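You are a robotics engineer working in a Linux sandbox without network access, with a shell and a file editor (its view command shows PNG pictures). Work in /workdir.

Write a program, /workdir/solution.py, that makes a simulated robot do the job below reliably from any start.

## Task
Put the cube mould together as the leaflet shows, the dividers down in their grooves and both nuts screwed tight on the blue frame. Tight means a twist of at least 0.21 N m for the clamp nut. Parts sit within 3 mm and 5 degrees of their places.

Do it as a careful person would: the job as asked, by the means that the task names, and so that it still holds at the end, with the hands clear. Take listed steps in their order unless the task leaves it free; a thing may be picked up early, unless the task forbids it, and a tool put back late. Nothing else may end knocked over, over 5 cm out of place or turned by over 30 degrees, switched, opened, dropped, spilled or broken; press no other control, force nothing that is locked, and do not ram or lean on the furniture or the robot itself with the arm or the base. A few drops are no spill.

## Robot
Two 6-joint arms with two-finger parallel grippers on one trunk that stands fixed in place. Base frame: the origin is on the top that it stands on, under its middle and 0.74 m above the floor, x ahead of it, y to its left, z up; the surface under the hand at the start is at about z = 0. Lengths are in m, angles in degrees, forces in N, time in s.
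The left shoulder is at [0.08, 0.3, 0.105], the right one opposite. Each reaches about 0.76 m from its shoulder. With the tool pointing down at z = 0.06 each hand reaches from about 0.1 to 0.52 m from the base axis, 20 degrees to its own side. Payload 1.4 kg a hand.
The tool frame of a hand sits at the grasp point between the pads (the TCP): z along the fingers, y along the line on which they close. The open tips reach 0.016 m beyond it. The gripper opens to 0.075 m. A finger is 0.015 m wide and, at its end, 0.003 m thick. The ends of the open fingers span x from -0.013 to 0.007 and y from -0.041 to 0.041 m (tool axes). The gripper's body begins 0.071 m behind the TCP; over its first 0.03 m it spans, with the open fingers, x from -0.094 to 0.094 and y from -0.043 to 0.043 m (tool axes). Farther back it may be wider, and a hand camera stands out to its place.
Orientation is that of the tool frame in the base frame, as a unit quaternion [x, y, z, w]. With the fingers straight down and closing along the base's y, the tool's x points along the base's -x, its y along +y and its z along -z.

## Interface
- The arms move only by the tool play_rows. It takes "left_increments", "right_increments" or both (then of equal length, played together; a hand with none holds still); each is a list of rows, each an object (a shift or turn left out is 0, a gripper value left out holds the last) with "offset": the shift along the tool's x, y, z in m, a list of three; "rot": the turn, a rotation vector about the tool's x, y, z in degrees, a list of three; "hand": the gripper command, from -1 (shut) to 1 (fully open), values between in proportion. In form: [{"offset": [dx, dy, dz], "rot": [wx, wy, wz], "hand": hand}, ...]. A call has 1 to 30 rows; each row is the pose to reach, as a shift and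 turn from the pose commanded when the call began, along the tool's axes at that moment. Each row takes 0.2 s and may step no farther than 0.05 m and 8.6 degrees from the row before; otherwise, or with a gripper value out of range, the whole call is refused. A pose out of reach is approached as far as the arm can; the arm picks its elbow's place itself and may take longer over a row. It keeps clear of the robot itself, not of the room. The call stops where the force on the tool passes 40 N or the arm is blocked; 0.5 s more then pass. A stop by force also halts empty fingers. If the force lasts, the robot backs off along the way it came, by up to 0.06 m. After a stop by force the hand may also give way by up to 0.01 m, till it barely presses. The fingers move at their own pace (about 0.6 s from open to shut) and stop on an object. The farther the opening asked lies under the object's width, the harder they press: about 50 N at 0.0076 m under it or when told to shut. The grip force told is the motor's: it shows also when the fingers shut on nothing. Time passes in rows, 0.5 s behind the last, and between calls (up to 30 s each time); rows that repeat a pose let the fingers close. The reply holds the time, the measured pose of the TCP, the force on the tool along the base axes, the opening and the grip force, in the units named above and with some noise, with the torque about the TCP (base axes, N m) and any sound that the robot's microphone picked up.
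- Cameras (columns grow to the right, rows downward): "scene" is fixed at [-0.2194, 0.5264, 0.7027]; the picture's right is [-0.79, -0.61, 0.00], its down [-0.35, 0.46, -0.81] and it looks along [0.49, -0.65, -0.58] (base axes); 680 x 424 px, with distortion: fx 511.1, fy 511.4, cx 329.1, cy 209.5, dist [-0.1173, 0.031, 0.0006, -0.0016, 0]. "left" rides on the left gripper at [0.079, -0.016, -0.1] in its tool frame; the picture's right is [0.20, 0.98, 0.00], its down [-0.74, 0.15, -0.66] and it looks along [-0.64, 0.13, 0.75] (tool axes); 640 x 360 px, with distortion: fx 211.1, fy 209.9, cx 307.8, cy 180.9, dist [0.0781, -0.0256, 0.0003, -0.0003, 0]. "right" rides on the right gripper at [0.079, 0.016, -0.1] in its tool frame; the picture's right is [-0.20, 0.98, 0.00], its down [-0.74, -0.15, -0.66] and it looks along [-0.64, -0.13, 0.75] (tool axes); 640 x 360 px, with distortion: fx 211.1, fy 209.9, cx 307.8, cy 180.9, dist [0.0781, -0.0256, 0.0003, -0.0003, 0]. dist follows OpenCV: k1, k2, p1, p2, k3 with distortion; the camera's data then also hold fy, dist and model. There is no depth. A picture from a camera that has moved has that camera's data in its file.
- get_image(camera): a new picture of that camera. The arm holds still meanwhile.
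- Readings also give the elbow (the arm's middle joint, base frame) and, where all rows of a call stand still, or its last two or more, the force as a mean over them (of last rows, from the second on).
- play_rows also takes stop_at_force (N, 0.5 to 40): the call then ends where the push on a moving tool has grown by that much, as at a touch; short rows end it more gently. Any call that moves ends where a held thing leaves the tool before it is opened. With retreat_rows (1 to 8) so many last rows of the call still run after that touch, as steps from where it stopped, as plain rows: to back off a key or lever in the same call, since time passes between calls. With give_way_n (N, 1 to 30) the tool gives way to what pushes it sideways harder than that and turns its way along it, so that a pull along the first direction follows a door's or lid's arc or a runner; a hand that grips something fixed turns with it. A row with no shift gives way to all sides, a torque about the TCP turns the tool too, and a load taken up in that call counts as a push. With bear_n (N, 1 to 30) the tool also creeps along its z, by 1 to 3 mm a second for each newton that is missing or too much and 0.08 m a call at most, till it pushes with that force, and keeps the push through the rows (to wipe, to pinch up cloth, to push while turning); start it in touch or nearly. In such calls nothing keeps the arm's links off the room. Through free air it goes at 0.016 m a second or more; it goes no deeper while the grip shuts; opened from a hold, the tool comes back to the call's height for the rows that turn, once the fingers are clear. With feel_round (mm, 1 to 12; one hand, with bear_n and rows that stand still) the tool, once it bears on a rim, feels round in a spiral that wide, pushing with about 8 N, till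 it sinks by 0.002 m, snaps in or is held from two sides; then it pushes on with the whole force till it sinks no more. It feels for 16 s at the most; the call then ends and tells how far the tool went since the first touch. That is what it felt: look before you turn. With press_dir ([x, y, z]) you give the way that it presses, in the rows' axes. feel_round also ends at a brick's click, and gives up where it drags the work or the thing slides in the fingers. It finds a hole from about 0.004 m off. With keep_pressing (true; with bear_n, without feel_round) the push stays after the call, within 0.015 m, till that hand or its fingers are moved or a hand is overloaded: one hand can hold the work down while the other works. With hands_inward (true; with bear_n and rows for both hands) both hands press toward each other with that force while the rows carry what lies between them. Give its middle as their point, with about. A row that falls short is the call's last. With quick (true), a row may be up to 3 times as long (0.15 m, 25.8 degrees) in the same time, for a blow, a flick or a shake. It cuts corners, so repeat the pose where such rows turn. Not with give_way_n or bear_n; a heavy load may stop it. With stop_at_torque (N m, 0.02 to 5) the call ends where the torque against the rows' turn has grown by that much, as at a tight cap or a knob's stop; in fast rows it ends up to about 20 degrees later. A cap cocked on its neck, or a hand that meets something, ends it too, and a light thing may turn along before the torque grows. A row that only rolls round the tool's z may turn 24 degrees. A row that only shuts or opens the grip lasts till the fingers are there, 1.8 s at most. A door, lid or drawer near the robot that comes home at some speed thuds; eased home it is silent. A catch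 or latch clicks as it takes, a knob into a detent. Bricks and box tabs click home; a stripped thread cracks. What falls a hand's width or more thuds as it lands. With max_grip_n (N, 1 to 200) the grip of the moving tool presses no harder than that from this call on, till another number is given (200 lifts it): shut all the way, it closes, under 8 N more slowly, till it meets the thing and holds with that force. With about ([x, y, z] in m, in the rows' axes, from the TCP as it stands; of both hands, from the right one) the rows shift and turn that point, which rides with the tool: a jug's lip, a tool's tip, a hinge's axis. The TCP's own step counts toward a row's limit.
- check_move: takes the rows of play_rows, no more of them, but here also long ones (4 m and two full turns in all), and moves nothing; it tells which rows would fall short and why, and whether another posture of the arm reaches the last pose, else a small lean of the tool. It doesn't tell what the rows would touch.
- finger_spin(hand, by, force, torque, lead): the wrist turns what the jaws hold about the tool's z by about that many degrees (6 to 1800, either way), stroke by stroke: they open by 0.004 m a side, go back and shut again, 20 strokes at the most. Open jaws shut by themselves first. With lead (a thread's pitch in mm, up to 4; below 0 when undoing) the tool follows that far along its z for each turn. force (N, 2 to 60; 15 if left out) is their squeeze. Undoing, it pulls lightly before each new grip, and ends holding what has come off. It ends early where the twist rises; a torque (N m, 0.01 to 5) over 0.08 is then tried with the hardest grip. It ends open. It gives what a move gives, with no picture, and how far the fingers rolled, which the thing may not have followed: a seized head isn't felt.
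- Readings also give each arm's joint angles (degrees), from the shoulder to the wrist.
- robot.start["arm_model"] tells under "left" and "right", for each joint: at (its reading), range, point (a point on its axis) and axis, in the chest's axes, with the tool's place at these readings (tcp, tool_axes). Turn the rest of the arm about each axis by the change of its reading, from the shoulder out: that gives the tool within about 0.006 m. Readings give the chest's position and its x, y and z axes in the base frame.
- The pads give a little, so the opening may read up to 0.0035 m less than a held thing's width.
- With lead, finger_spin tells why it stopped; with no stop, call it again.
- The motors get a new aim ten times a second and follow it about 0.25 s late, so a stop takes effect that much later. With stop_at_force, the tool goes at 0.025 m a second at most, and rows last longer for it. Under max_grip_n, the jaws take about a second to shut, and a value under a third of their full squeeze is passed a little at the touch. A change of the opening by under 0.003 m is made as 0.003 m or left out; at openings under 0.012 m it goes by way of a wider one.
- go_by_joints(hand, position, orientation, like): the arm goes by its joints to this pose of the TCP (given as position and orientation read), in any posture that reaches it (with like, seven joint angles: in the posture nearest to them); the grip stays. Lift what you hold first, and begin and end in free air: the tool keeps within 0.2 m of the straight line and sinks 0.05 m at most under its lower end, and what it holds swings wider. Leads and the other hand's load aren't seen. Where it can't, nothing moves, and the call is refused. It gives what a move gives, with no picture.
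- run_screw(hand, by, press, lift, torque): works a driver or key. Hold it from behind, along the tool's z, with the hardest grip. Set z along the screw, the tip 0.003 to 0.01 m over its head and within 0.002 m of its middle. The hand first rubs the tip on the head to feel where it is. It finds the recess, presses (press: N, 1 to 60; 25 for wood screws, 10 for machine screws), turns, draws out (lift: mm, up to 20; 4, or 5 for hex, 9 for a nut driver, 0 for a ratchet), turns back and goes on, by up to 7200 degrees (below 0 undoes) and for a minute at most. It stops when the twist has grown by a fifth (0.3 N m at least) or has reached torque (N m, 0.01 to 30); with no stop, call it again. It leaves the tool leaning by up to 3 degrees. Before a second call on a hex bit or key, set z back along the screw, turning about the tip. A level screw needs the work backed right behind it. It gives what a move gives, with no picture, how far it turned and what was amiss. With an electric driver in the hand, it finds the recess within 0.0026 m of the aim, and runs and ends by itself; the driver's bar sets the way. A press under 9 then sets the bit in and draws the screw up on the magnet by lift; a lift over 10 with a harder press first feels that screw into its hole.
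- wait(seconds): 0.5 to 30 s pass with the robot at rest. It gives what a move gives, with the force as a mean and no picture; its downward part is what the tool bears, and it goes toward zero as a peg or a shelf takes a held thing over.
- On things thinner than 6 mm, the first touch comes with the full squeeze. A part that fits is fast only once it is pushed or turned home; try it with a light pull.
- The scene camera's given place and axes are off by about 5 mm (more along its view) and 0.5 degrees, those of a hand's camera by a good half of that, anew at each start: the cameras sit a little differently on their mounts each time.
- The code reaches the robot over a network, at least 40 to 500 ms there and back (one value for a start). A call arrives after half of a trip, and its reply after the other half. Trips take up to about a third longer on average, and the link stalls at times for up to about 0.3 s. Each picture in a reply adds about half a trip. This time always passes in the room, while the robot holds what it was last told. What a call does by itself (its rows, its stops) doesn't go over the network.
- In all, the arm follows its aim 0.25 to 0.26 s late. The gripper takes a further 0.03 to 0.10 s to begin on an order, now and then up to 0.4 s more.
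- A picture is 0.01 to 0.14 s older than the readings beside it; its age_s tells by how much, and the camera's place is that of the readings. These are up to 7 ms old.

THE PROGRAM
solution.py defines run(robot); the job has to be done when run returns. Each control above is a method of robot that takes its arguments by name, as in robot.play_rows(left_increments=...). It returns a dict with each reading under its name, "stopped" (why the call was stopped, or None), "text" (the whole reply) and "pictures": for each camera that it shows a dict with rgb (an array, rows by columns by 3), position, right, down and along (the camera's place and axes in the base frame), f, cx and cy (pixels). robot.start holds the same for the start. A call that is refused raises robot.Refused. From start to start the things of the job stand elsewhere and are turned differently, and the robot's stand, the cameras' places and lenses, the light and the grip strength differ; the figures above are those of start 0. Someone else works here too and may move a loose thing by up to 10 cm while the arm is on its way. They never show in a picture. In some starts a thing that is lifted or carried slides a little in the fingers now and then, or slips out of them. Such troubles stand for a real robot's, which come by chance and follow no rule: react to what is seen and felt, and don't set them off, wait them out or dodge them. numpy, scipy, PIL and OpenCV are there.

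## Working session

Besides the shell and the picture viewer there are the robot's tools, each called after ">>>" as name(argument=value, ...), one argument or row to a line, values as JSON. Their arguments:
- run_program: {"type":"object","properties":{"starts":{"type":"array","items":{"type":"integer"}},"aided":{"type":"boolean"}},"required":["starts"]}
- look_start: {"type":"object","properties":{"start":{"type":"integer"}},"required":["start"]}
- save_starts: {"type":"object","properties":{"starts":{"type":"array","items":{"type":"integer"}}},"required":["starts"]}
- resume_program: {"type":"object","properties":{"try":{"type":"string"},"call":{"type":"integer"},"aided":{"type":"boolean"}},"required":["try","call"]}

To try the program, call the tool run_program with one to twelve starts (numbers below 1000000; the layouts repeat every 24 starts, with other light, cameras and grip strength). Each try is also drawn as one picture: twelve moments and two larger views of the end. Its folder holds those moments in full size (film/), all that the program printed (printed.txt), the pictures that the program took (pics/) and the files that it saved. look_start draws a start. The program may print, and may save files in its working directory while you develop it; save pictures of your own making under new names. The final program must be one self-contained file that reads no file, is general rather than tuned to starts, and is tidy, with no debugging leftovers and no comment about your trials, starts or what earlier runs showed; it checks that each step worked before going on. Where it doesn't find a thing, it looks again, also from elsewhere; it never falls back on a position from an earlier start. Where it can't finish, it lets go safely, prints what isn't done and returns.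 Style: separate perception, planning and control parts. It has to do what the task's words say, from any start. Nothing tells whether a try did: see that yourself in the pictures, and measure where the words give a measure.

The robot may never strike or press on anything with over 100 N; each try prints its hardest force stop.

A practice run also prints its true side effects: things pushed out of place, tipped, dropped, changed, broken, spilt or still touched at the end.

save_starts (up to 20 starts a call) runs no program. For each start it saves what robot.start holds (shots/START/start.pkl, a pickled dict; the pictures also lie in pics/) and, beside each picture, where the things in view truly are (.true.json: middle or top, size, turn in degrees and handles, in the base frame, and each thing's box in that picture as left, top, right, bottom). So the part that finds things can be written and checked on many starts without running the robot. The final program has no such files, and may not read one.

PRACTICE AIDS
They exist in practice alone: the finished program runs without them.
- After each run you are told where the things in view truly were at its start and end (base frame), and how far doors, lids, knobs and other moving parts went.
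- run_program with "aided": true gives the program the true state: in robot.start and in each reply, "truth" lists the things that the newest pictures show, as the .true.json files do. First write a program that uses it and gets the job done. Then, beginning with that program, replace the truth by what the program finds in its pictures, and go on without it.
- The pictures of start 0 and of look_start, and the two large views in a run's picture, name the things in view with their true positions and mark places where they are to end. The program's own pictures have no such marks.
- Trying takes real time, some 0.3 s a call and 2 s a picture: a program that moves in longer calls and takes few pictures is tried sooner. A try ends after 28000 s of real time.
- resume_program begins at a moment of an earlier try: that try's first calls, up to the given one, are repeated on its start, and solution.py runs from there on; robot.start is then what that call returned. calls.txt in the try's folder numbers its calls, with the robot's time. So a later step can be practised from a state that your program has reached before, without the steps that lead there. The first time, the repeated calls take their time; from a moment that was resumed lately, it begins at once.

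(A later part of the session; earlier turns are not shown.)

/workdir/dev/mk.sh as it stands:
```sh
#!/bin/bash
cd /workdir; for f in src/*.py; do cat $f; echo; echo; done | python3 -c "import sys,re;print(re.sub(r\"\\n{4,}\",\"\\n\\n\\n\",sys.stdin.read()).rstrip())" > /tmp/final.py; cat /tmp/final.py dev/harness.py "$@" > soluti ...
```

View /workdir/runs/053_start250/film.png

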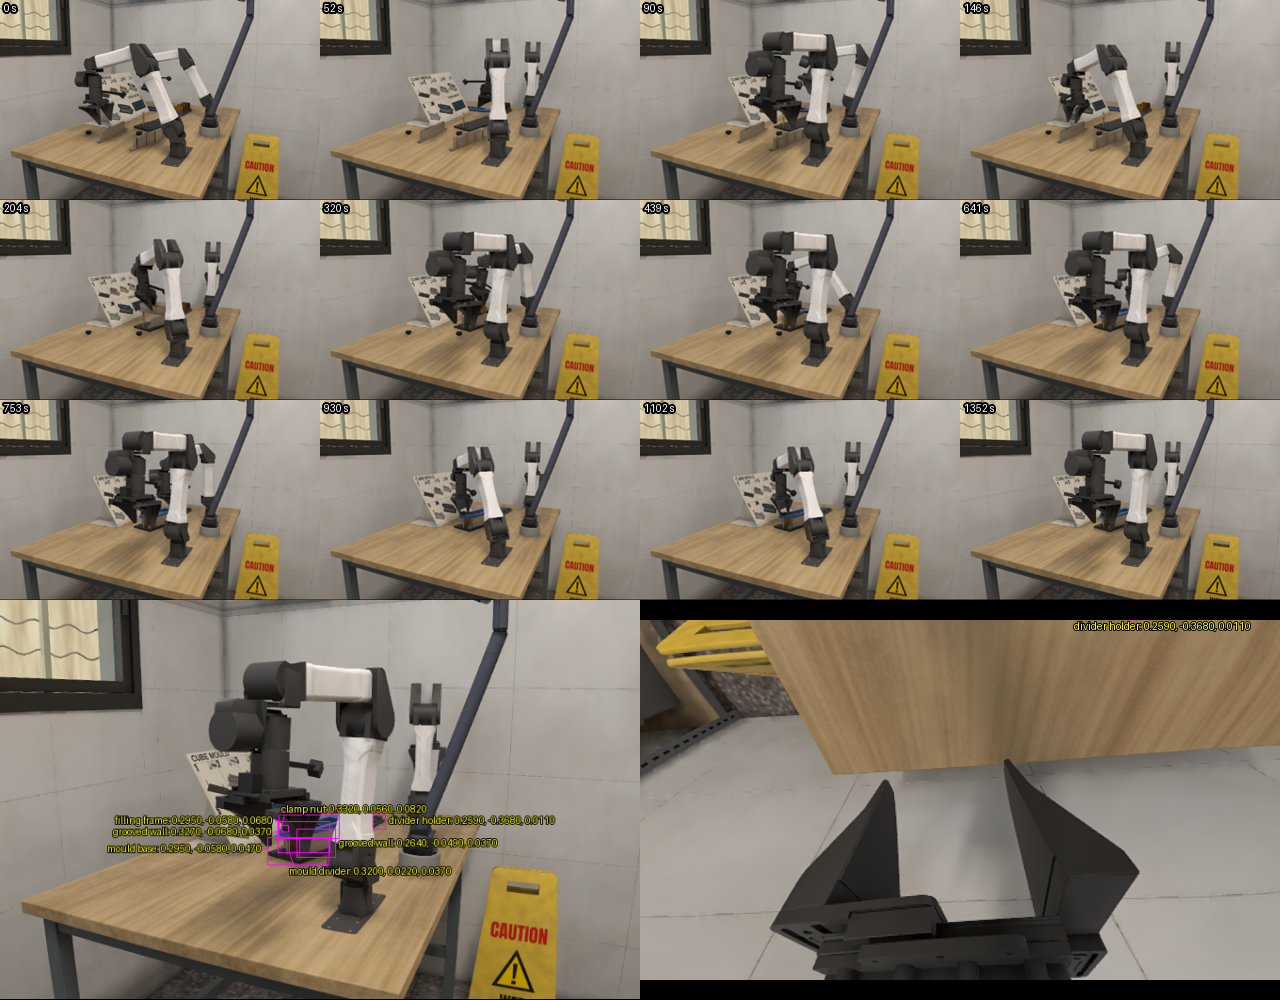

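```bash
cd /workdir; dev/mk.sh; cp /tmp/final.py solution.py; cp /tmp/final.py dev/final_054.py; grep -nE "open\(|pickle|truth|np\.load|imread|imwrite|np\.save|TODO|debug|DEBUG|time\.sleep|start [0-9]|earlier|trial" solution.py; awk 'length>120' solution.py | wc -l; python3 -m pyflakes solution.py 2>&1 | head; sed -n 1,40p solution.py; sed -n 2040,2480p solution.py
```

```text
1292:            trials = jiggled(shape, np.repeat(frames, tries, axis=0), longest, random).reshape(-1, tries, 4, 4)
1293:            trials[:, 0] = frames
1294:            frames = trials[np.arange(len(frames)), rate(trials.reshape(-1, 4, 4)).reshape(-1, tries).argmax(1)]
0
python3.13: No module named pyflakes
"""Assembles the cube mould: two walls, four dividers, the filling frame and two clamp nuts.

The file has five parts: geometry, models (arm and things), perception, planning and control.
All lengths are in metres and all angles in radians. Poses are 4 x 4 matrices.
"""
import collections
import contextlib
import functools
import itertools

import cv2
import numpy as np
from scipy.optimize import linear_sum_assignment
from scipy.spatial import ConvexHull
from scipy.spatial.distance import cdist
from scipy.spatial.transform import Rotation

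# ======================================================================================
# Geometry
# ======================================================================================

MM = 0.001
DEG = np.pi / 180
X, Y, Z = np.eye(3)
DOWN = np.diag([-1.0, 1.0, -1.0])


def turn(vector):
    """Rotation matrix of a rotation vector."""
    return cv2.Rodrigues(np.asarray(vector, float))[0]


def turn_of(matrix):
    """Rotation vector of a rotation matrix."""
    return cv2.Rodrigues(np.ascontiguousarray(matrix[:3, :3]))[0].ravel()


def pose(rotation=None, position=(0.0, 0.0, 0.0)):
    result = np.eye(4)
    if rotation is not None:


def line(start, end, step):
    """Poses along the straight way between two poses, without the first."""
    shift, angle = separation(start, end)
    count = int(max(shift / step, angle / min(ROW_TURN, step * 5))) + 1
    return [blend(start, end, (index + 1) / count) for index in range(count)]


# ======================================================================================
# Control: keeping track of the things
# ======================================================================================

# A thing that turns out to be farther than this from where it was thought to be calls for a new plan.
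MOVED, TURNED = 0.008, 5 * DEG


class Scout:
    """Moves the cameras so as to find the things, to keep their poses known and to calibrate the arms."""

    def __init__(self, robot):
        self.robot, self.world, self.random = robot, World(), np.random.default_rng(1)
        world = self.world
        self.arms = {side: Arm(robot, world, side) for side in SIDES}
        shapes = LEAFLET, BASE, FRAME, HOLDER, WALL, WALL, NUT, NUT
        self.leaflet, self.base, _, self.holder, *_ = map(world.add, shapes)
        self.homes = [(DIVIDER, self.holder, flat_pose(x, 0, 0, SLOT_FLOOR)) for x in SLOTS]
        for shape, parent, local in self.homes:
            world.put(world.add(shape), parent, local, spread((0.5, 1.5, 0.2), (0.3, 1.5, 1)))
        self.examined = set()

    @property
    def missing(self):
        """The lost things that should still stand on the table."""
        return [thing for thing in self.world.listed if thing.lost and not thing.fallen]

    @property
    def unexamined(self):
        """The things that stand on the table and have not been seen from near."""
        return [thing for thing in self.world.things
                if thing.parent is None and not thing.fallen and thing not in self.examined | {self.base}]

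    def lose(self, thing):
        """Notes that a thing may have fallen, somewhere near its last pose."""
        thing.parent, thing.local, thing.lost, thing.fallen = None, self.world.pose(thing), True, True

    def keep_above(self, floor):
        """Takes the hands above a level, and keeps them there on their ways."""
        for arm in self.arms.values():
            arm.rise(max(floor + 0.02 + TIP - arm.tool[2, 3], 0))
        self.world.floor = max(self.world.floor, floor)

    def park(self, side):
        arm = self.arms[side]
        if travel_length(arm.joints, self.world.parking[side][0]) > 0.03:
            arm.travel(self.world.parking[side], None if arm.load else FULL_GAP)

    def visit(self, side, postures, opening=None):
        """Takes one arm to one of the postures, with the other one out of the way."""
        self.park(other_side(side))
        self.arms[side].travel(postures, opening)
        return self.arms[side]

    def bring(self, side, tool, opening=None):
        """Takes one hand to a true pose, with the other arm out of the way."""
        self.park(other_side(side))
        self.arms[side].go_to(tool, opening)
        return self.arms[side]

    def view_of(self, points, sides, distances):
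        """A picture of some points from the first arm that can take one, or None."""
        for side, farther in itertools.product(sides, (0.0, 0.12)):
            self.park(other_side(side))
            postures = viewpoints(self.world, side, points, np.add(distances, farther), self.random)
            try:
                return self.visit(side, postures).look()
            except NoRoute:
                continue
        return None

    def outline(self, thing):
        return apply(self.world.pose(thing), some(thing.shape.edges[:, :3], 30))

    def survey(self):
        """Finds all things and calibrates both arms."""
        world = self.world
        world.floor = STUD_TOP
        view = world.view("scene", self.robot.start["pictures"]["scene"])
        spot(world, view, self.leaflet)
        map_room(world, find_table(world, view))
        spot(world, view, self.base)
        for side, arm in self.arms.items():
            arm.rise(0.03)
            arm.follow([folded(side, arm.joints[0])])
        for _ in range(3):
            try:
                return self.get_bearings()
            except Trouble as trouble:
                print(f"Trouble: {trouble}")
                self.base.lost = True
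        raise Failure("the mould base could not be looked at")

    def get_bearings(self):
        """Finds the base, calibrates both arms by it and looks for the other things."""
        self.world.floor = STUD_TOP
        self.search([self.leaflet, self.base])
        if self.base.lost:
            raise Trouble("the mould base is not to be seen")
        self.world.floor = WALL_TOP
        # A first glimpse may be far off, which must not be taken for an error of the arms.
        self.world.loosen(self.base, resting(40, 15) * SIDEWAYS)
        for side in SIDES:
            self.calibrate(side)
        self.search(self.missing)

    def calibrate(self, side):
        """Looks at the base from unlike postures, which shows how the arm's joints and camera really sit."""
        world, visited = self.world, []
        self.park(other_side(side))
        for count in range(4):
            postures = []
            for distances in ((0.16, 0.3), (0.25, 0.38), (0.35, 0.55))[count == 0:]:
                postures = postures or list(itertools.islice(
                    viewpoints(world, side, self.outline(self.base), distances, self.random), 12))
            if visited:
                postures.sort(key=lambda joints: -min(np.abs(joints - seen) @ (1, 1, 1, 1, 2, 1) for seen in visited))
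            view = self.visit(side, postures).look()
            visited.append(view.joints)
            self.check_base(view, widest=35 if count < 2 else 12)
            world.observe_fingers(view)
            if count >= 2:
                self.take_stock(view)

    def check_base(self, view, others=(), widest=12):
        """Fits the base with what is on it, and other things, to a picture. A moved base is found anew."""
        world, before, was = self.world, self.world.snapshot(), self.world.pose(self.base)
        matches = world.observe(view, [*others, *world.family(self.base)], widest)
        own, fitted = matches[len(others):], world.snapshot()
        if not refuted(own, 0.75):
            return matches[:len(others)]
        world.restore(before)
        share = spot(world, view, self.base, was)
        shift = separation(world.pose(self.base), was)[0]
        if not refuted(own) and (share < agreement(own) + 0.12 or shift < 3 * MM):
            world.restore(fitted)
            return matches[:len(others)]
        if not share:
            self.search([self.base])
        if others and (not share or shift > MOVED):
            raise Trouble("the mould base is not where it was")
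        return world.observe(view, others, widest) if others else []

    def take_stock(self, view):
        """Looks for the missing things in a picture, and takes a good look at those that it shows well."""
        world = self.world
        for thing in self.missing:
            spot(world, view, thing)
        for thing in self.unexamined if view.camera in SIDES else []:
            if well_seen(world, view, thing):
                before = world.snapshot()
                if spot(world, view, thing, world.pose(thing)):
                    self.examined.add(thing)
                else:
                    world.restore(before)

    def examine(self):
        """Takes a near look at each thing that has only been seen from afar."""
        world = self.world
        for _ in range(16):
            if not self.unexamined:
                break
            thing = min(self.unexamined, key=lambda thing: world.pose(thing)[1, 3])
            side = nearest_side(world.pose(thing)[:3, 3])
            view = self.view_of(self.outline(thing), (side, other_side(side)), (0.17, 0.3))
            self.examined.add(thing)
            if view:
                before = world.snapshot()
                if spot(world, view, thing, world.pose(thing)):
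                    self.take_stock(view)
                elif thing is self.leaflet:
                    world.restore(before)
                else:
                    self.examined.remove(thing)
                    self.search([thing])
        world.floor = 0.0

    def search(self, wanted):
        """Looks for lost things from the scene camera and then patch by patch from the hands, near ones first."""
        world, floor = self.world, self.world.floor
        if not wanted:
            return
        self.examined -= set(wanted)
        self.keep_above(WALL_TOP)
        for side in SIDES:
            self.park(side)
        views = [world.view("scene", self.robot.get_image(camera="scene")["pictures"]["scene"])]
        self.take_stock(views[0])
        for swing, side in itertools.product((0, -35, 35), SIDES):
            if self.leaflet in wanted and self.leaflet.lost:
                with contextlib.suppress(NoRoute):
                    views.append(self.visit(side, [folded(side, swing * DEG, 20 * DEG)]).look())
                    self.take_stock(views[-1])
        for _ in range(2):
            patches = PATCHES[world.table.distance(balls(PATCHES.mean(1))) < -0.02]
            while True:
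                sought = [thing for thing in wanted if thing.lost and thing is not self.leaflet]
                for view in views if sought else []:
                    patches = patches[~Overview(world, view).shows(patches)]
                if not sought or not len(patches):
                    break
                last = sought[0].local[:2, 3] if sought[0].local[:2, 3].any() else (0.3, 0.0)
                index = np.linalg.norm(patches.mean(1) - last, axis=1).argmin()
                points, patches = np.c_[patches[index], np.zeros(patches.shape[1])], np.delete(patches, index, axis=0)
                views = [view for view in [self.view_of(points, [nearest_side(points.mean(0))], (0.24, 0.36))] if view]
                for view in views:
                    self.take_stock(view)
        world.floor = floor

    def retrieve(self, thing):
        """Looks for a thing that may lie in any way: round its last place, and then farther and farther off."""
        world, shape, tried = self.world, thing.shape, []
        self.keep_above(STUD_TOP)
        last = shape.ground_point(thing.local)
        places = np.c_[PATCHES.mean(1), np.zeros(len(PATCHES))]
        places = sorted(places[world.table.distance(places) < -0.05], key=lambda place: np.linalg.norm(place - last))
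        for place in [last] + places:
            if any(np.linalg.norm(place - other) < 0.15 for other in tried):
                continue
            tried.append(place)
            sights = self.look_round(thing, place + np.c_[circle(shape.solids.radius + 0.05), np.zeros(16)], 3)
            frame = find_fallen(world, sights)
            if frame is not None:
                sights += self.look_round(thing, apply(frame, some(shape.balls[:, :3], 40)), 2)
                frame = find_fallen(world, sights)
            if frame is not None:
                return self.note_lie(thing, frame)
        raise Failure(f"a {shape.name} is not to be seen")

    def look_round(self, thing, points, count):
        """What some pictures of these points, from unlike places, tell of a fallen thing."""
        world, side, sights = self.world, nearest_side(points.mean(0)), []

        def novelty(joints):
            eye = arm_frames(side, joints)[-1] @ MOUNT[side]
            return min((separation(eye, sight.eye)[0] for sight in sights), default=0)
        self.park(other_side(side))
        ranges = np.array([(0.16, 0.28), (0.28, 0.4)]) + thing.shape.solids.radius
        postures = itertools.chain.from_iterable(viewpoints(world, side, points, span, self.random) for span in ranges)
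        postures = list(itertools.islice(postures, 24))
        with contextlib.suppress(NoRoute):
            for _ in range(count):
                opening = None if world.load(side) else FULL_GAP
                arm = self.visit(side, sorted(postures, key=novelty, reverse=True), opening)
                sights.append(Sight(world, arm.look(), thing, points.mean(0)))
        return sights

    def note_lie(self, thing, frame):
        """Notes the pose of a thing that fell. It may have come to sit in a slot or its place, or to stand firmly."""
        world, shape = self.world, thing.shape
        frame = max((frame @ variant for variant in HANDLING[shape].turns), key=lambda frame: frame[2, 2])
        if shape is NUT:
            frame = frame @ flat_pose(0, 0, np.arctan2(frame[2, 1], frame[2, 0]))
        thing.fallen = False
        for kind, parent, local in self.homes:
            miss, axis = inverse(world.pose(parent) @ local) @ frame, X if shape is DIVIDER else Z
            if (kind is shape and abs(axis @ miss[:3, :3] @ axis) > 0.96 and (shape is DIVIDER or miss[2, 2] > 0)
                    and np.linalg.norm(apply(miss, shape.solids.centre) - shape.solids.centre) < 0.008):
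                return world.put(thing, parent, local, spread(2, (5, 5, 2)))
        if shape is not DIVIDER and frame[2, 2] > np.cos(8 * DEG) and frame[2, 3] < 5 * MM:
            self.examined.discard(thing)
            return world.put(thing, None, flat_pose(*frame[:2, 3], yaw_of(frame)), resting(3, 3))
        thing.fallen = True
        return world.put(thing, None, frame, spread(1.5, 2))


# ======================================================================================
# Control: the job
# ======================================================================================

GRIPPED = spread((1.3, 0.12, 0.8), (0.2, 1, 0.2))
IN_HAND = spread((3, 0.03, 3), (0.05, 5, 0.05))
SETTLED = spread((0.4, 0.4, 0.25), (0.3, 0.2, 0.3))
UNSETTLED = spread((0.5, 0.5, 3), (1.5, 1.5, 0.4))
SUNK, PROUD = 4 * MM, 2.5 * MM
STROKE_STEP = 4 * DEG
TIGHT = 0.21


class Place:
    """Where on the base a part belongs, and how far above that its feet first meet their guides."""

    def __init__(self, shape, local, guided, feet, sway):
        self.shape, self.local, self.guided, self.feet, self.sway = shape, local, guided, np.array(feet), sway
        self.approach = guided + (0.018 if shape is DIVIDER else 0.014)
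        self.thing = None


def mould_places():
    """The places in the order of the leaflet's steps."""
    def ends(x, y=0):
        return (x, y, 0), (-x, -y, 0)
    return [[Place(WALL, flat_pose(0, y, yaw, PLATE), PIN_TOP - PLATE, ends(PIN_X), (2, 1.5, 0.5))
             for y, yaw in ((PIN_Y, 0), (-PIN_Y, np.pi))],
            [Place(DIVIDER, flat_pose(x, 0, 0, PLATE), WALL_HEIGHT, ends(0, DIVIDER_WIDTH / 2), (2, 1.2, 0.7))
             for x in GROOVES],
            [Place(FRAME, flat_pose(0, 0, 0, WALL_TOP), STUD_TOP - WALL_TOP, ends(STUD_X), (1.5, 1.5, 0.5))],
            [Place(NUT, flat_pose(x, 0, 0, THREAD_START), STUD_TOP - THREAD_START, ends(0), (1.5, 1.5, 3))
             for x in (-STUD_X, STUD_X)]]


class Job(Scout):
    """Puts the mould together."""

    def __init__(self, robot):
        super().__init__(robot)
        self.steps, self.twists, self.unconfirmed = mould_places(), {}, {}
        self.setbacks, self.surprises = collections.Counter(), collections.Counter()
        self.homes += [(place.shape, self.base, place.local) for places in self.steps for place in places]

    def work(self):
        self.survey()
        for places in self.steps:
            for _ in places:
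                self.persist(lambda: self.mount_one(places), 20)
        self.clamp([place.thing for place in self.steps[-1]])

    def persist(self, action, tries):
        """Repeats an action until it reports success, and clears up after each trouble."""
        reason = "it did not get done"
        for _ in range(tries):
            try:
                self.recover()
                if action():
                    return
            except Trouble as trouble:
                reason = str(trouble)
                print(f"Trouble: {reason}")
                self.back_off()
        raise Failure(reason)

    def back_off(self):
        """Takes the hands up from their work, and notes a thing that is no longer in a hand."""
        for arm in self.arms.values():
            if arm.load_gone:
                self.lose(arm.load)
            with contextlib.suppress(Trouble):
                if not arm.load and arm.gap < NUT_PINCH.release:
                    arm.grip(arm.gap + 0.012)
                if arm.tool[2, 3] < 0.13:
                    arm.rise(0.05)

    def recover(self):
        """Finds what has been lost since the survey."""
        self.search([thing for thing in self.missing if thing is not self.leaflet])
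        for thing in self.world.listed:
            if thing.lost and thing.shape in HANDLING:
                self.retrieve(thing)
            elif thing.lost and thing is not self.leaflet:
                raise Failure(f"the {thing.shape.name} is not to be seen")
        self.examine()
        if any(thing is not self.leaflet for thing in self.missing):
            raise Trouble("a thing was found and then missed again")

    def mount_one(self, places):
        """Does one transfer toward filling these places. Tells whether it filled one."""
        world, shape, mounted = self.world, places[0].shape, [place.thing for place in places]
        things = [thing for thing in world.things if thing.shape is shape and thing not in mounted]
        things = self.most_urgent(things)
        transfer, place = plan_next(world, things, self.base, [place for place in places if not place.thing])
        handover = not transfer and shape in (WALL, FRAME) and plan_handover(world, things[0])
        if handover:
            self.hand_over(handover)
        elif not transfer:
            self.setbacks.update(things[:1])
            if things[0].parent in SIDES:
                self.unload(self.arms[things[0].parent])
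            elif things[0].fallen and self.setbacks[things[0]] > 1:
                self.shove(things[0])
            elif things[0].fallen:
                self.lose(things[0])
            self.examined.discard(things[0].root)
            raise Trouble(f"no way was found to bring a {shape.name} to its place")
        elif place:
            self.put_in(self.hold(transfer), place)
        else:
            self.set_down(self.hold(transfer), transfer.goal.local)
        return place is not None

    def most_urgent(self, things):
        """A thing in a hand comes first, then one that has fallen.

        One that gave trouble waits for the others, unless it lies in their way on the base.
        """
        fewest = min(self.setbacks[thing] for thing in things)
        easy = [thing for thing in things if self.setbacks[thing] == fewest]
        held = [thing for thing in things if thing.parent in SIDES]
        fallen = [thing for thing in [*filter(self.over_base, things), *easy] if thing.fallen]
        return held or fallen[:1] or easy

    def over_base(self, thing):
        points = apply(inverse(self.world.pose(self.base)) @ self.world.pose(thing), thing.shape.balls[:, :3])
        return (np.abs(points[:, :2]) < BASE.solids.high[:2]).all(1).any()

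    def hold(self, transfer):
        """Has an arm hold the thing of a transfer, with the thing's frame chosen as the goal has it."""
        thing = transfer.thing
        if thing.parent not in SIDES:
            self.take_up(thing, transfer.grasp, transfer.start_turn)
        thing.local = thing.local @ inverse(transfer.goal_turn)
        return self.arms[thing.parent]

    def take_up(self, thing, grasp, variant):
        """Makes sure where a thing is, grips it and lifts it."""
        def tool():
            return self.world.pose(thing) @ variant @ grasp.tool
        arm = self.hover_over(thing, grasp, tool)
        arm.settle([hovering(tool(), LIFT - 0.006)], 2 * MM, 1)
        arm.trace([hovering(tool(), 0.004)])
        arm.settle([raised(tool(), -1.5 * MM * thing.fallen)], 1.5 * MM, 2)
        if arm.tool[2, 3] > tool()[2, 3] + 0.008 or not self.close_on(arm, thing, grasp, tool()):
            self.setbacks[thing] += 1
            arm.relax()
            self.lose(thing)
            raise Trouble(f"the {thing.shape.name} was not gripped")
        arm.sag = np.zeros(6)
        lifted = raised(arm.tool, LIFT)
        arm.trace([lifted])
        arm.allow_for_miss(lifted)
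        arm.trace([lifted])

    def hover_over(self, thing, grasp, tool):
        """Brings the open hand over a thing and checks that the thing lies as the plan has it. Returns the arm.

        The two arms may place a thing differently, so after the first surprise the hand follows it, if it can.
        """
        for _ in range(2):
            planned = tool()
            arm = self.bring(grasp.side, hovering(planned, LIFT), grasp.pinch.opening)
            self.confirm(thing, arm.look())
            if thing.lost or thing.root.lost:
                break
```

```bash
cd /workdir; sed -n 2480,2840p solution.py
```

```text
                break
            shift, angle = separation(tool(), planned)
            if shift <= MOVED and angle <= TURNED:
                return arm
            self.surprises[thing] += 1
            if self.surprises[thing] == 1 or not can_take(self.world, thing, grasp, tool()):
                break
        raise Trouble(f"the {thing.root.shape.name} is not where it was")

    def confirm(self, thing, view):
        """Corrects the pose of a thing by the picture of the hand that hovers over it, or notes it as lost.

        A thing that was missed in this way before, and then found at the same place, is taken to be there.
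        """
        world, root, before, was = self.world, thing.root, self.world.snapshot(), self.world.pose(thing.root)
        if root is self.base:
            world.loosen(thing, spread(1, 2))
            if refuted(self.check_base(view, [thing])):
                self.lose(thing)
            return
        if not thing.fallen:
            spot(world, view, root, was)
        elif mean_signs([Sight(world, view, thing, thing.shape.ground_point(was))], was)[0] < -0.2:
            self.lose(thing)
        if root.lost:
            place = root.shape.ground_point(was)
            if np.linalg.norm(place - self.unconfirmed.get(root, np.inf)) < MOVED:
                world.restore(before)
            self.unconfirmed[root] = place

    def close_on(self, arm, thing, grasp, tool):
        """Shuts a hand that is meant to be at this tool pose. Tells whether it now holds the thing."""
        arm.grip(0)
        if abs(arm.gap - grasp.pinch.width) > (4 if thing.fallen else 2.5) * MM:
            arm.grip(grasp.pinch.opening)
            return False
        miss = inverse(tool) @ arm.tool
        sliding = np.r_[miss[:3, 3], turn_of(miss)] * (1, 0, 1, 0, 1, 0)
        self.world.put(thing, arm.side, inverse(grasp.tool @ nudge(sliding)), GRIPPED).pinch = grasp.pinch
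        return True

    def shove(self, thing):
        """Pushes a thing that cannot be gripped as it lies toward free room. It then has to be looked for."""
        plan = plan_shove(self.world, thing, self.random)
        if not plan:
            return self.lose(thing)
        side, hover, start, end = plan
        arm = self.bring(side, hover, 0.0)
        arm.settle([hover], 2 * MM, 2)
        self.lose(thing)
        arm.settle([start], 2 * MM, 1)
        if arm.tool[2, 3] < start[2, 3] + 0.008:
            thing.local = shifted(thing.local, SHOVE * unit(end[:3, 3] - start[:3, 3]))
            arm.trace([end], 0.006)
            arm.trace([blend(end, start, 0.15)])
        arm.rise(LIFT)

    def hand_over(self, handover):
        """Passes a thing from one hand to the other in the air."""
        world, thing, taking = self.world, handover.thing, handover.taking
        giver, taker = self.arms[handover.giving.side], self.arms[taking.side]

        def tool():
            return world.pose(thing) @ taking.tool
        if not giver.load:
            self.take_up(thing, handover.giving, handover.start_turn)
        self.bring(giver.side, giver.tool_for(handover.frame))
        giver.settle([giver.tool_for(handover.frame)], 2 * MM, 2)
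        taker.go_to(drawn_back(tool(), STAND_OFF), taking.pinch.opening)
        for share in (1, 0.5):
            taker.settle([drawn_back(tool(), share * STAND_OFF)], 2 * MM, 1)
            fit_load(world, taker.look(), thing, IN_HAND)
        taker.settle([tool()], 1.5 * MM, 2)
        taken = self.close_on(taker, thing, taking, tool())
        if taken:
            taker.sag[:3], held = giver.sag[:3], taker.tool
            taker.trace([held])
            giver.relax()
            giver.grip(handover.giving.pinch.release)
        free = giver if taken else taker
        free.trace([drawn_back(free.tool, share * STAND_OFF) for share in (0.5, 0.9)])
        if not taken:
            raise Trouble(f"the {thing.shape.name} was not taken over")

    def check_load(self, arm, sigma):
        """Looks how the thing lies in the hand, and where the base is. Tells whether the thing could be made out."""
        view, was = arm.look(), self.world.pose(self.base)
        if not fit_load(self.world, view, arm.load, sigma):
            return False
        self.check_base(view, widest=22)
        if separation(self.world.pose(self.base), was)[0] > MOVED or self.base.lost:
            raise Trouble("the mould base is not where it was")
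        return True

    def set_down(self, arm, frame):
        """Sets the thing in the hand down on the table."""
        world, thing = self.world, arm.load
        self.bring(arm.side, arm.tool_for(raised(frame, LIFT)))
        if not thing.fallen:
            self.check_load(arm, IN_HAND)
        arm.settle([arm.tool_for(raised(frame, 0.012))], 1.2 * MM, 3)
        self.press_down(arm, frame)
        self.let_go(arm, None, frame, resting(3, 3))
        if thing.fallen or thing.shape is DIVIDER:
            self.lose(thing)
        elif not spot(world, arm.look(), thing, frame):
            raise Trouble(f"the {thing.shape.name} did not stay where it was set down")

    def press_down(self, arm, frame):
        """Lowers the thing in the hand until it rests at this pose, with a light push."""
        arm.trace([arm.tool_for(raised(frame, -0.0045 - max(arm.sag[2], 0)))], 0.004)

    def let_go(self, arm, parent, local, sigma):
        thing = arm.load
        arm.relax()
        arm.grip(thing.pinch.release)
        self.world.put(thing, parent, local, sigma)
        arm.rise(LIFT)

    def put_in(self, arm, place):
        """Brings the thing in the hand to its place on the base, lets go and checks that it sits there."""
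        world, thing = self.world, arm.load

        def local():
            return self.groove_pose(place) if thing.shape is DIVIDER else place.local

        def goal(height=0.0):
            return raised(world.pose(self.base) @ local(), height)
        lead_in = self.lead_into_grooves if thing.shape is DIVIDER else self.lead_over_pegs
        for attempt in range(4):
            if attempt == 2 or world.doubt(self.base, arm.side) > 1.5 * MM:
                view = self.view_of(self.outline(self.base), [arm.side], (0.16, 0.3))
                self.check_base(view or arm.look(), widest=35)
            if attempt != 1:
                self.bring(arm.side, arm.tool_for(goal(place.approach)))
            entered = self.check_load(arm, IN_HAND) and lead_in(arm, place, goal, attempt)
            if entered and self.push_home(arm, place, goal):
                break
            arm.settle([arm.tool_for(goal(place.approach))], 2 * MM, 1, 0.005)
        else:
            self.setbacks[thing] += 1
            self.unload(arm)
            raise Trouble(f"the {thing.shape.name} does not go into its place")
        thing.fallen = False
        self.let_go(arm, self.base, local(), UNSETTLED)
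        world.loosen(self.base, resting(0.3, 0.2) * SIDEWAYS)
        view = arm.look()
        if not self.sits(thing, view):
            view = self.view_of(self.outline(thing), (arm.side, other_side(arm.side)), (0.13, 0.22))
            if not view or not self.sits(thing, view):
                self.note_misfit(thing, view or arm.look())
                raise Trouble(f"the {thing.shape.name} does not sit in its place")
        world.put(thing, self.base, thing.local, SETTLED)
        self.check_base(view)
        place.thing = thing

    def sits(self, thing, view):
        """Whether a picture shows a thing level and at the height that it should have."""
        before = self.world.snapshot()
        matches = self.check_base(view, [thing])
        miss = self.world.value(thing)
        self.world.restore(before)
        return not refuted(matches) and -SUNK < miss[2] < PROUD and np.linalg.norm(miss[3:5]) < 3 * DEG

    def note_misfit(self, thing, view):
        """Notes how a thing lies that does not sit. A nut that has slid past the start of the thread is upside down."""
        seen = not refuted(self.check_base(view, [thing]))
        if seen and thing.shape is NUT and self.world.value(thing)[2] < -SUNK:
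            self.world.put(thing, None, self.seat_of(thing) @ NUT.lying(*UPSIDE_DOWN), spread(1, 1)).fallen = True

    def groove_pose(self, place):
        """The pose of a divider between the grooves as the walls really stand."""
        walls = [self.world.local_pose(wall.thing) for wall in self.steps[0]]
        left, right = (apply(wall, (place.local[0, 3] * np.sign(wall[0, 0]), -GROOVE_DEPTH, WALL_HEIGHT))
                       for wall in walls)
        return flat_pose(*(left + right)[:2] / 2, np.arctan2(right[0] - left[0], left[1] - right[1]), PLATE)

    def depths(self, arm, feet, level):
        """How far these points of the thing in the hand are below a level."""
        return level - apply(self.world.pose(arm.load), feet)[:, 2]

    def work_in(self, arm, entry, feet, level, sway, sizes=(0, 1, 1.3, 1.6, 2, 2.4)):
        """Bears lightly toward the entry pose and sways wider and wider, until the feet are below the level."""
        phases = np.arange(1, 17) * np.pi / 4
        for count, size in enumerate(sizes):
            waves = np.c_[np.sin(phases), np.cos(phases) * (-1) ** count, np.sin(1.5 * phases)]
            frames = [displaced(entry, np.r_[turn(Z * yaw_of(entry)) @ (x, y, 0), 0, 0, yaw])
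                      for x, y, yaw in waves * sway * (MM, MM, DEG) * size if size]
            arm.trace([arm.tool_for(frame) for frame in frames + [entry]], 0.004 if size else 0.002)
            if self.depths(arm, feet, level).min() > 0:
                return True
            arm.allow_for_miss(arm.tool_for(entry), 0.6 * SIDEWAYS)
        return False

    def lead_over_pegs(self, arm, place, goal, attempt):
        """Gets the holes of a wall, the frame or a nut over their pins or studs."""
        arm.settle([arm.tool_for(goal(place.guided + 0.005))])
        self.check_load(arm, IN_HAND / 3)
        arm.settle([arm.tool_for(goal(place.guided + 0.004))], 1.2 * MM, 2)
        return self.work_in(arm, goal(place.guided - 0.008), place.feet, goal(place.guided - 0.0025)[2, 3], place.sway,
                            (0, 1, 1.3, 1.6, 2, 2.4)[attempt > 0:])

    def lead_into_grooves(self, arm, place, goal, attempt):
        """Gets one lower corner of a divider into its groove, and then the other."""
        def tilted(sign, outward, height, tilt):
            motion = np.r_[0, sign * outward, WALL_HEIGHT + height, -sign * tilt * DEG, 0, 0]
            return goal() @ nudge(motion, sign * place.feet[0])

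        def cost(sign):
            tools = [arm.tool_for(tilted(sign, 0, height, 12)) for height in (0.008, -0.008)]
            reach = reach_cost(self.world, arm.side, tools)
            space = Space(self.world, arm.side, arm.gap, [arm.load])
            return reach + (crowding_cost(space, tools) if reach < np.inf else 0)
        signs = sorted((1, -1), key=cost)
        sign = signs[attempt % 2 if cost(signs[1]) < np.inf else 0]
        arm.settle([arm.tool_for(tilted(sign, -0.0015, 0.005, 12))])
        self.check_load(arm, IN_HAND / 3)
        arm.settle([arm.tool_for(tilted(sign, -0.0015, 0.004, 12))], 1.2 * MM, 2)
        corner = sign * place.feet[0]
        if not self.work_in(arm, tilted(sign, -0.0015, -0.007, 12), [corner], WALL_TOP - 0.002, (2, 0, 0)):
            return False
        arm.trace([arm.tool_for(tilted(sign, 0.0005, -0.008, 11)), arm.tool_for(tilted(sign, 0.001, -0.009, 6))], 0.003)
        if not self.work_in(arm, tilted(sign, 0.001, -0.0125, 4), place.feet, WALL_TOP - 0.002, place.sway):
            return False
        arm.trace([arm.tool_for(goal(WALL_HEIGHT - 0.018))], 0.003)
        return True

    def push_home(self, arm, place, goal):
        """Makes sure that the thing in the hand is in its guides, and lowers it bit by bit all the way."""
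        seen = self.check_load(arm, IN_HAND * (0.2, 1, 0.5, 1, 1, 1))
        if not seen or self.depths(arm, place.feet, goal(place.guided)[2, 3]).min() < 1.5 * MM:
            return False
        middle = [place.feet.mean(0)]
        while (height := -self.depths(arm, middle, goal()[2, 3])[0]) > 0.006:
            level = goal(height - 0.003)[2, 3]
            if not self.work_in(arm, goal(height - 0.01), middle, level, place.sway, (0, 0.6, 1, 1.4)):
                return False
        self.press_down(arm, goal())
        return True

    def clamp(self, nuts):
        """Screws the nuts down. Neither is tightened before both are near the frame, or it would tip the frame."""
        for nut, gap in zip(nuts, (0.6 * MM, 0.1 * MM)):
            self.persist(lambda: self.run_down(nut, gap), 4)
        for nut in nuts * 2:
            self.persist(lambda: self.tighten(nut), 4)

    def seat_of(self, nut):
        return self.world.pose(self.base) @ flat_pose(nut.local[0, 3], 0, 0, FRAME_TOP)

    def reach_for(self, nut):
        """Brings an open hand round a nut on its stud. Returns the arm and the tool poses of its stroke."""
        world = self.world
        side, stroke = plan_strokes(world, nut, self.seat_of(nut), STROKE_STEP)
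        if side is None:
            raise Trouble("no way was found to turn a nut")
        arm = self.arms[side]
        if np.linalg.norm(arm.tool[:3, 3] - self.seat_of(nut)[:3, 3]) > 0.032:
            entry = stroke[stroke_entry(world, side, self.seat_of(nut), stroke)]
            self.leave_nuts()
            self.bring(side, raised(self.seat_of(nut) @ entry, 0.03), NUT_PINCH.release)
            if refuted(self.check_base(arm.look(), [nut])):
                raise Trouble("a nut is not on its stud")
            arm.settle([raised(self.seat_of(nut) @ entry, 0.026)], 2 * MM, 1)
            arm.settle([self.seat_of(nut) @ entry], 1.5 * MM, 2)
        return arm, stroke

    def leave_nuts(self):
        for arm in self.arms.values():
            if arm.tool[2, 3] < FRAME_TOP + 0.035:
                arm.rise(0.03)

    def regrip(self, arm, nut, stroke):
        """Turns the open hand back to the start of its stroke and grips the nut. Returns the stroke's true poses."""
        tools = [self.seat_of(nut) @ tool for tool in stroke]
        here = np.argmin([separation(tool, arm.tool)[1] for tool in tools])
        arm.settle(tools[here:0:-1] + tools[:1], 1.8 * MM, 2, ROW_SHIFT)
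        arm.grip(0)
        if abs(arm.gap - NUT_PINCH.width) > 2.5 * MM:
            raise Trouble("a nut was not gripped")
        return tools

    def run_down(self, nut, gap):
        """Turns a nut until it is this far above the frame. Tells whether a look bears that out."""
        world = self.world
        arm, stroke = self.reach_for(nut)
        for count in itertools.count():
            turns = (nut.local[2, 3] - FRAME_TOP - gap) / THREAD_PITCH
            steps = min(int(turns * 2 * np.pi / STROKE_STEP), len(stroke) - 1)
            if steps < 5:
                break
            arm.trace(self.regrip(arm, nut, stroke)[:steps + 1], ROW_SHIFT)
            nut.local = raised(nut.local, -steps * STROKE_STEP * THREAD_PITCH / (2 * np.pi))
            arm.grip(NUT_PINCH.release)
            if count % 3 == 0:
                self.check_base(arm.look(), [nut])
        before = world.snapshot()
        world.loosen(nut, spread((0, 0, 3), 0))
        self.check_base(arm.look(), [nut])
        height = world.local_pose(nut)[2, 3]
        world.restore(before)
        if height > nut.local[2, 3] + 2 * MM:
            nut.local = raised(nut.local, height - nut.local[2, 3] - MM)
            return False
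        return True

    def tighten(self, nut):
        """Turns a nut on until the fingers slip on it. Tells whether the twist was well beyond tight."""
        arm, stroke = self.reach_for(nut)
        resisted = nut in self.twists
        for _ in range(int(3 * np.pi / STROKE_STEP / len(stroke)) + 1):
            tools, twists = self.regrip(arm, nut, stroke), []
            index = 0
            while index < len(tools) - 1 and len(twists) < 16:
                ahead = tools[index + 1:index + (2 if resisted else 9)]
                arm.trace(ahead, ROW_SHIFT)
                index += len(ahead)
                resisted = resisted or arm.moment[2] > 0.16
                twists += [arm.moment[2]] * bool(resisted)
            arm.play(line(arm.aim, displaced(arm.measured, arm.sag), 0.006))
            arm.grip(NUT_PINCH.release)
            if len(twists) > 1 and sorted(twists)[-2] > TIGHT + 0.09:
                self.twists[nut] = sorted(twists)[-2]
                return True
        return False

    def finish(self):
        """Puts down what is in a hand, takes the hands clear and says what is not done."""
        for arm in self.arms.values():
            with contextlib.suppress(Trouble):
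                if arm.load:
                    self.unload(arm)
        with contextlib.suppress(Trouble):
            self.leave_nuts()
        for side in SIDES:
            with contextlib.suppress(Trouble):
                self.park(side)
        undone = [f"a {place.shape.name} is not in its place"
                  for places in self.steps for place in places if not place.thing]
        undone += ["a nut is not tight" for place in self.steps[-1] if place.thing and place.thing not in self.twists]
        print("Not done: " + "; ".join(undone) if undone else "The mould is assembled.")

    def unload(self, arm):
        """Sets the thing in the hand down on a free spot, upright unless it has fallen."""
        planner = Planner(self.world, arm.load)
        lies = [UPRIGHT] + [ROLLED, ROLLED_BACK, PITCHED, UPSIDE_DOWN] * arm.load.fallen
        transfer = next(filter(None, map(planner.set_aside, lies)), None)
        if transfer:
            self.set_down(self.hold(transfer), transfer.goal.local)


def run(robot):
    job = Job(robot)
    try:
        job.work()
    except (Failure, Trouble, robot.Refused) as reason:
        print(f"Giving up: {reason}")
    job.finish()
```

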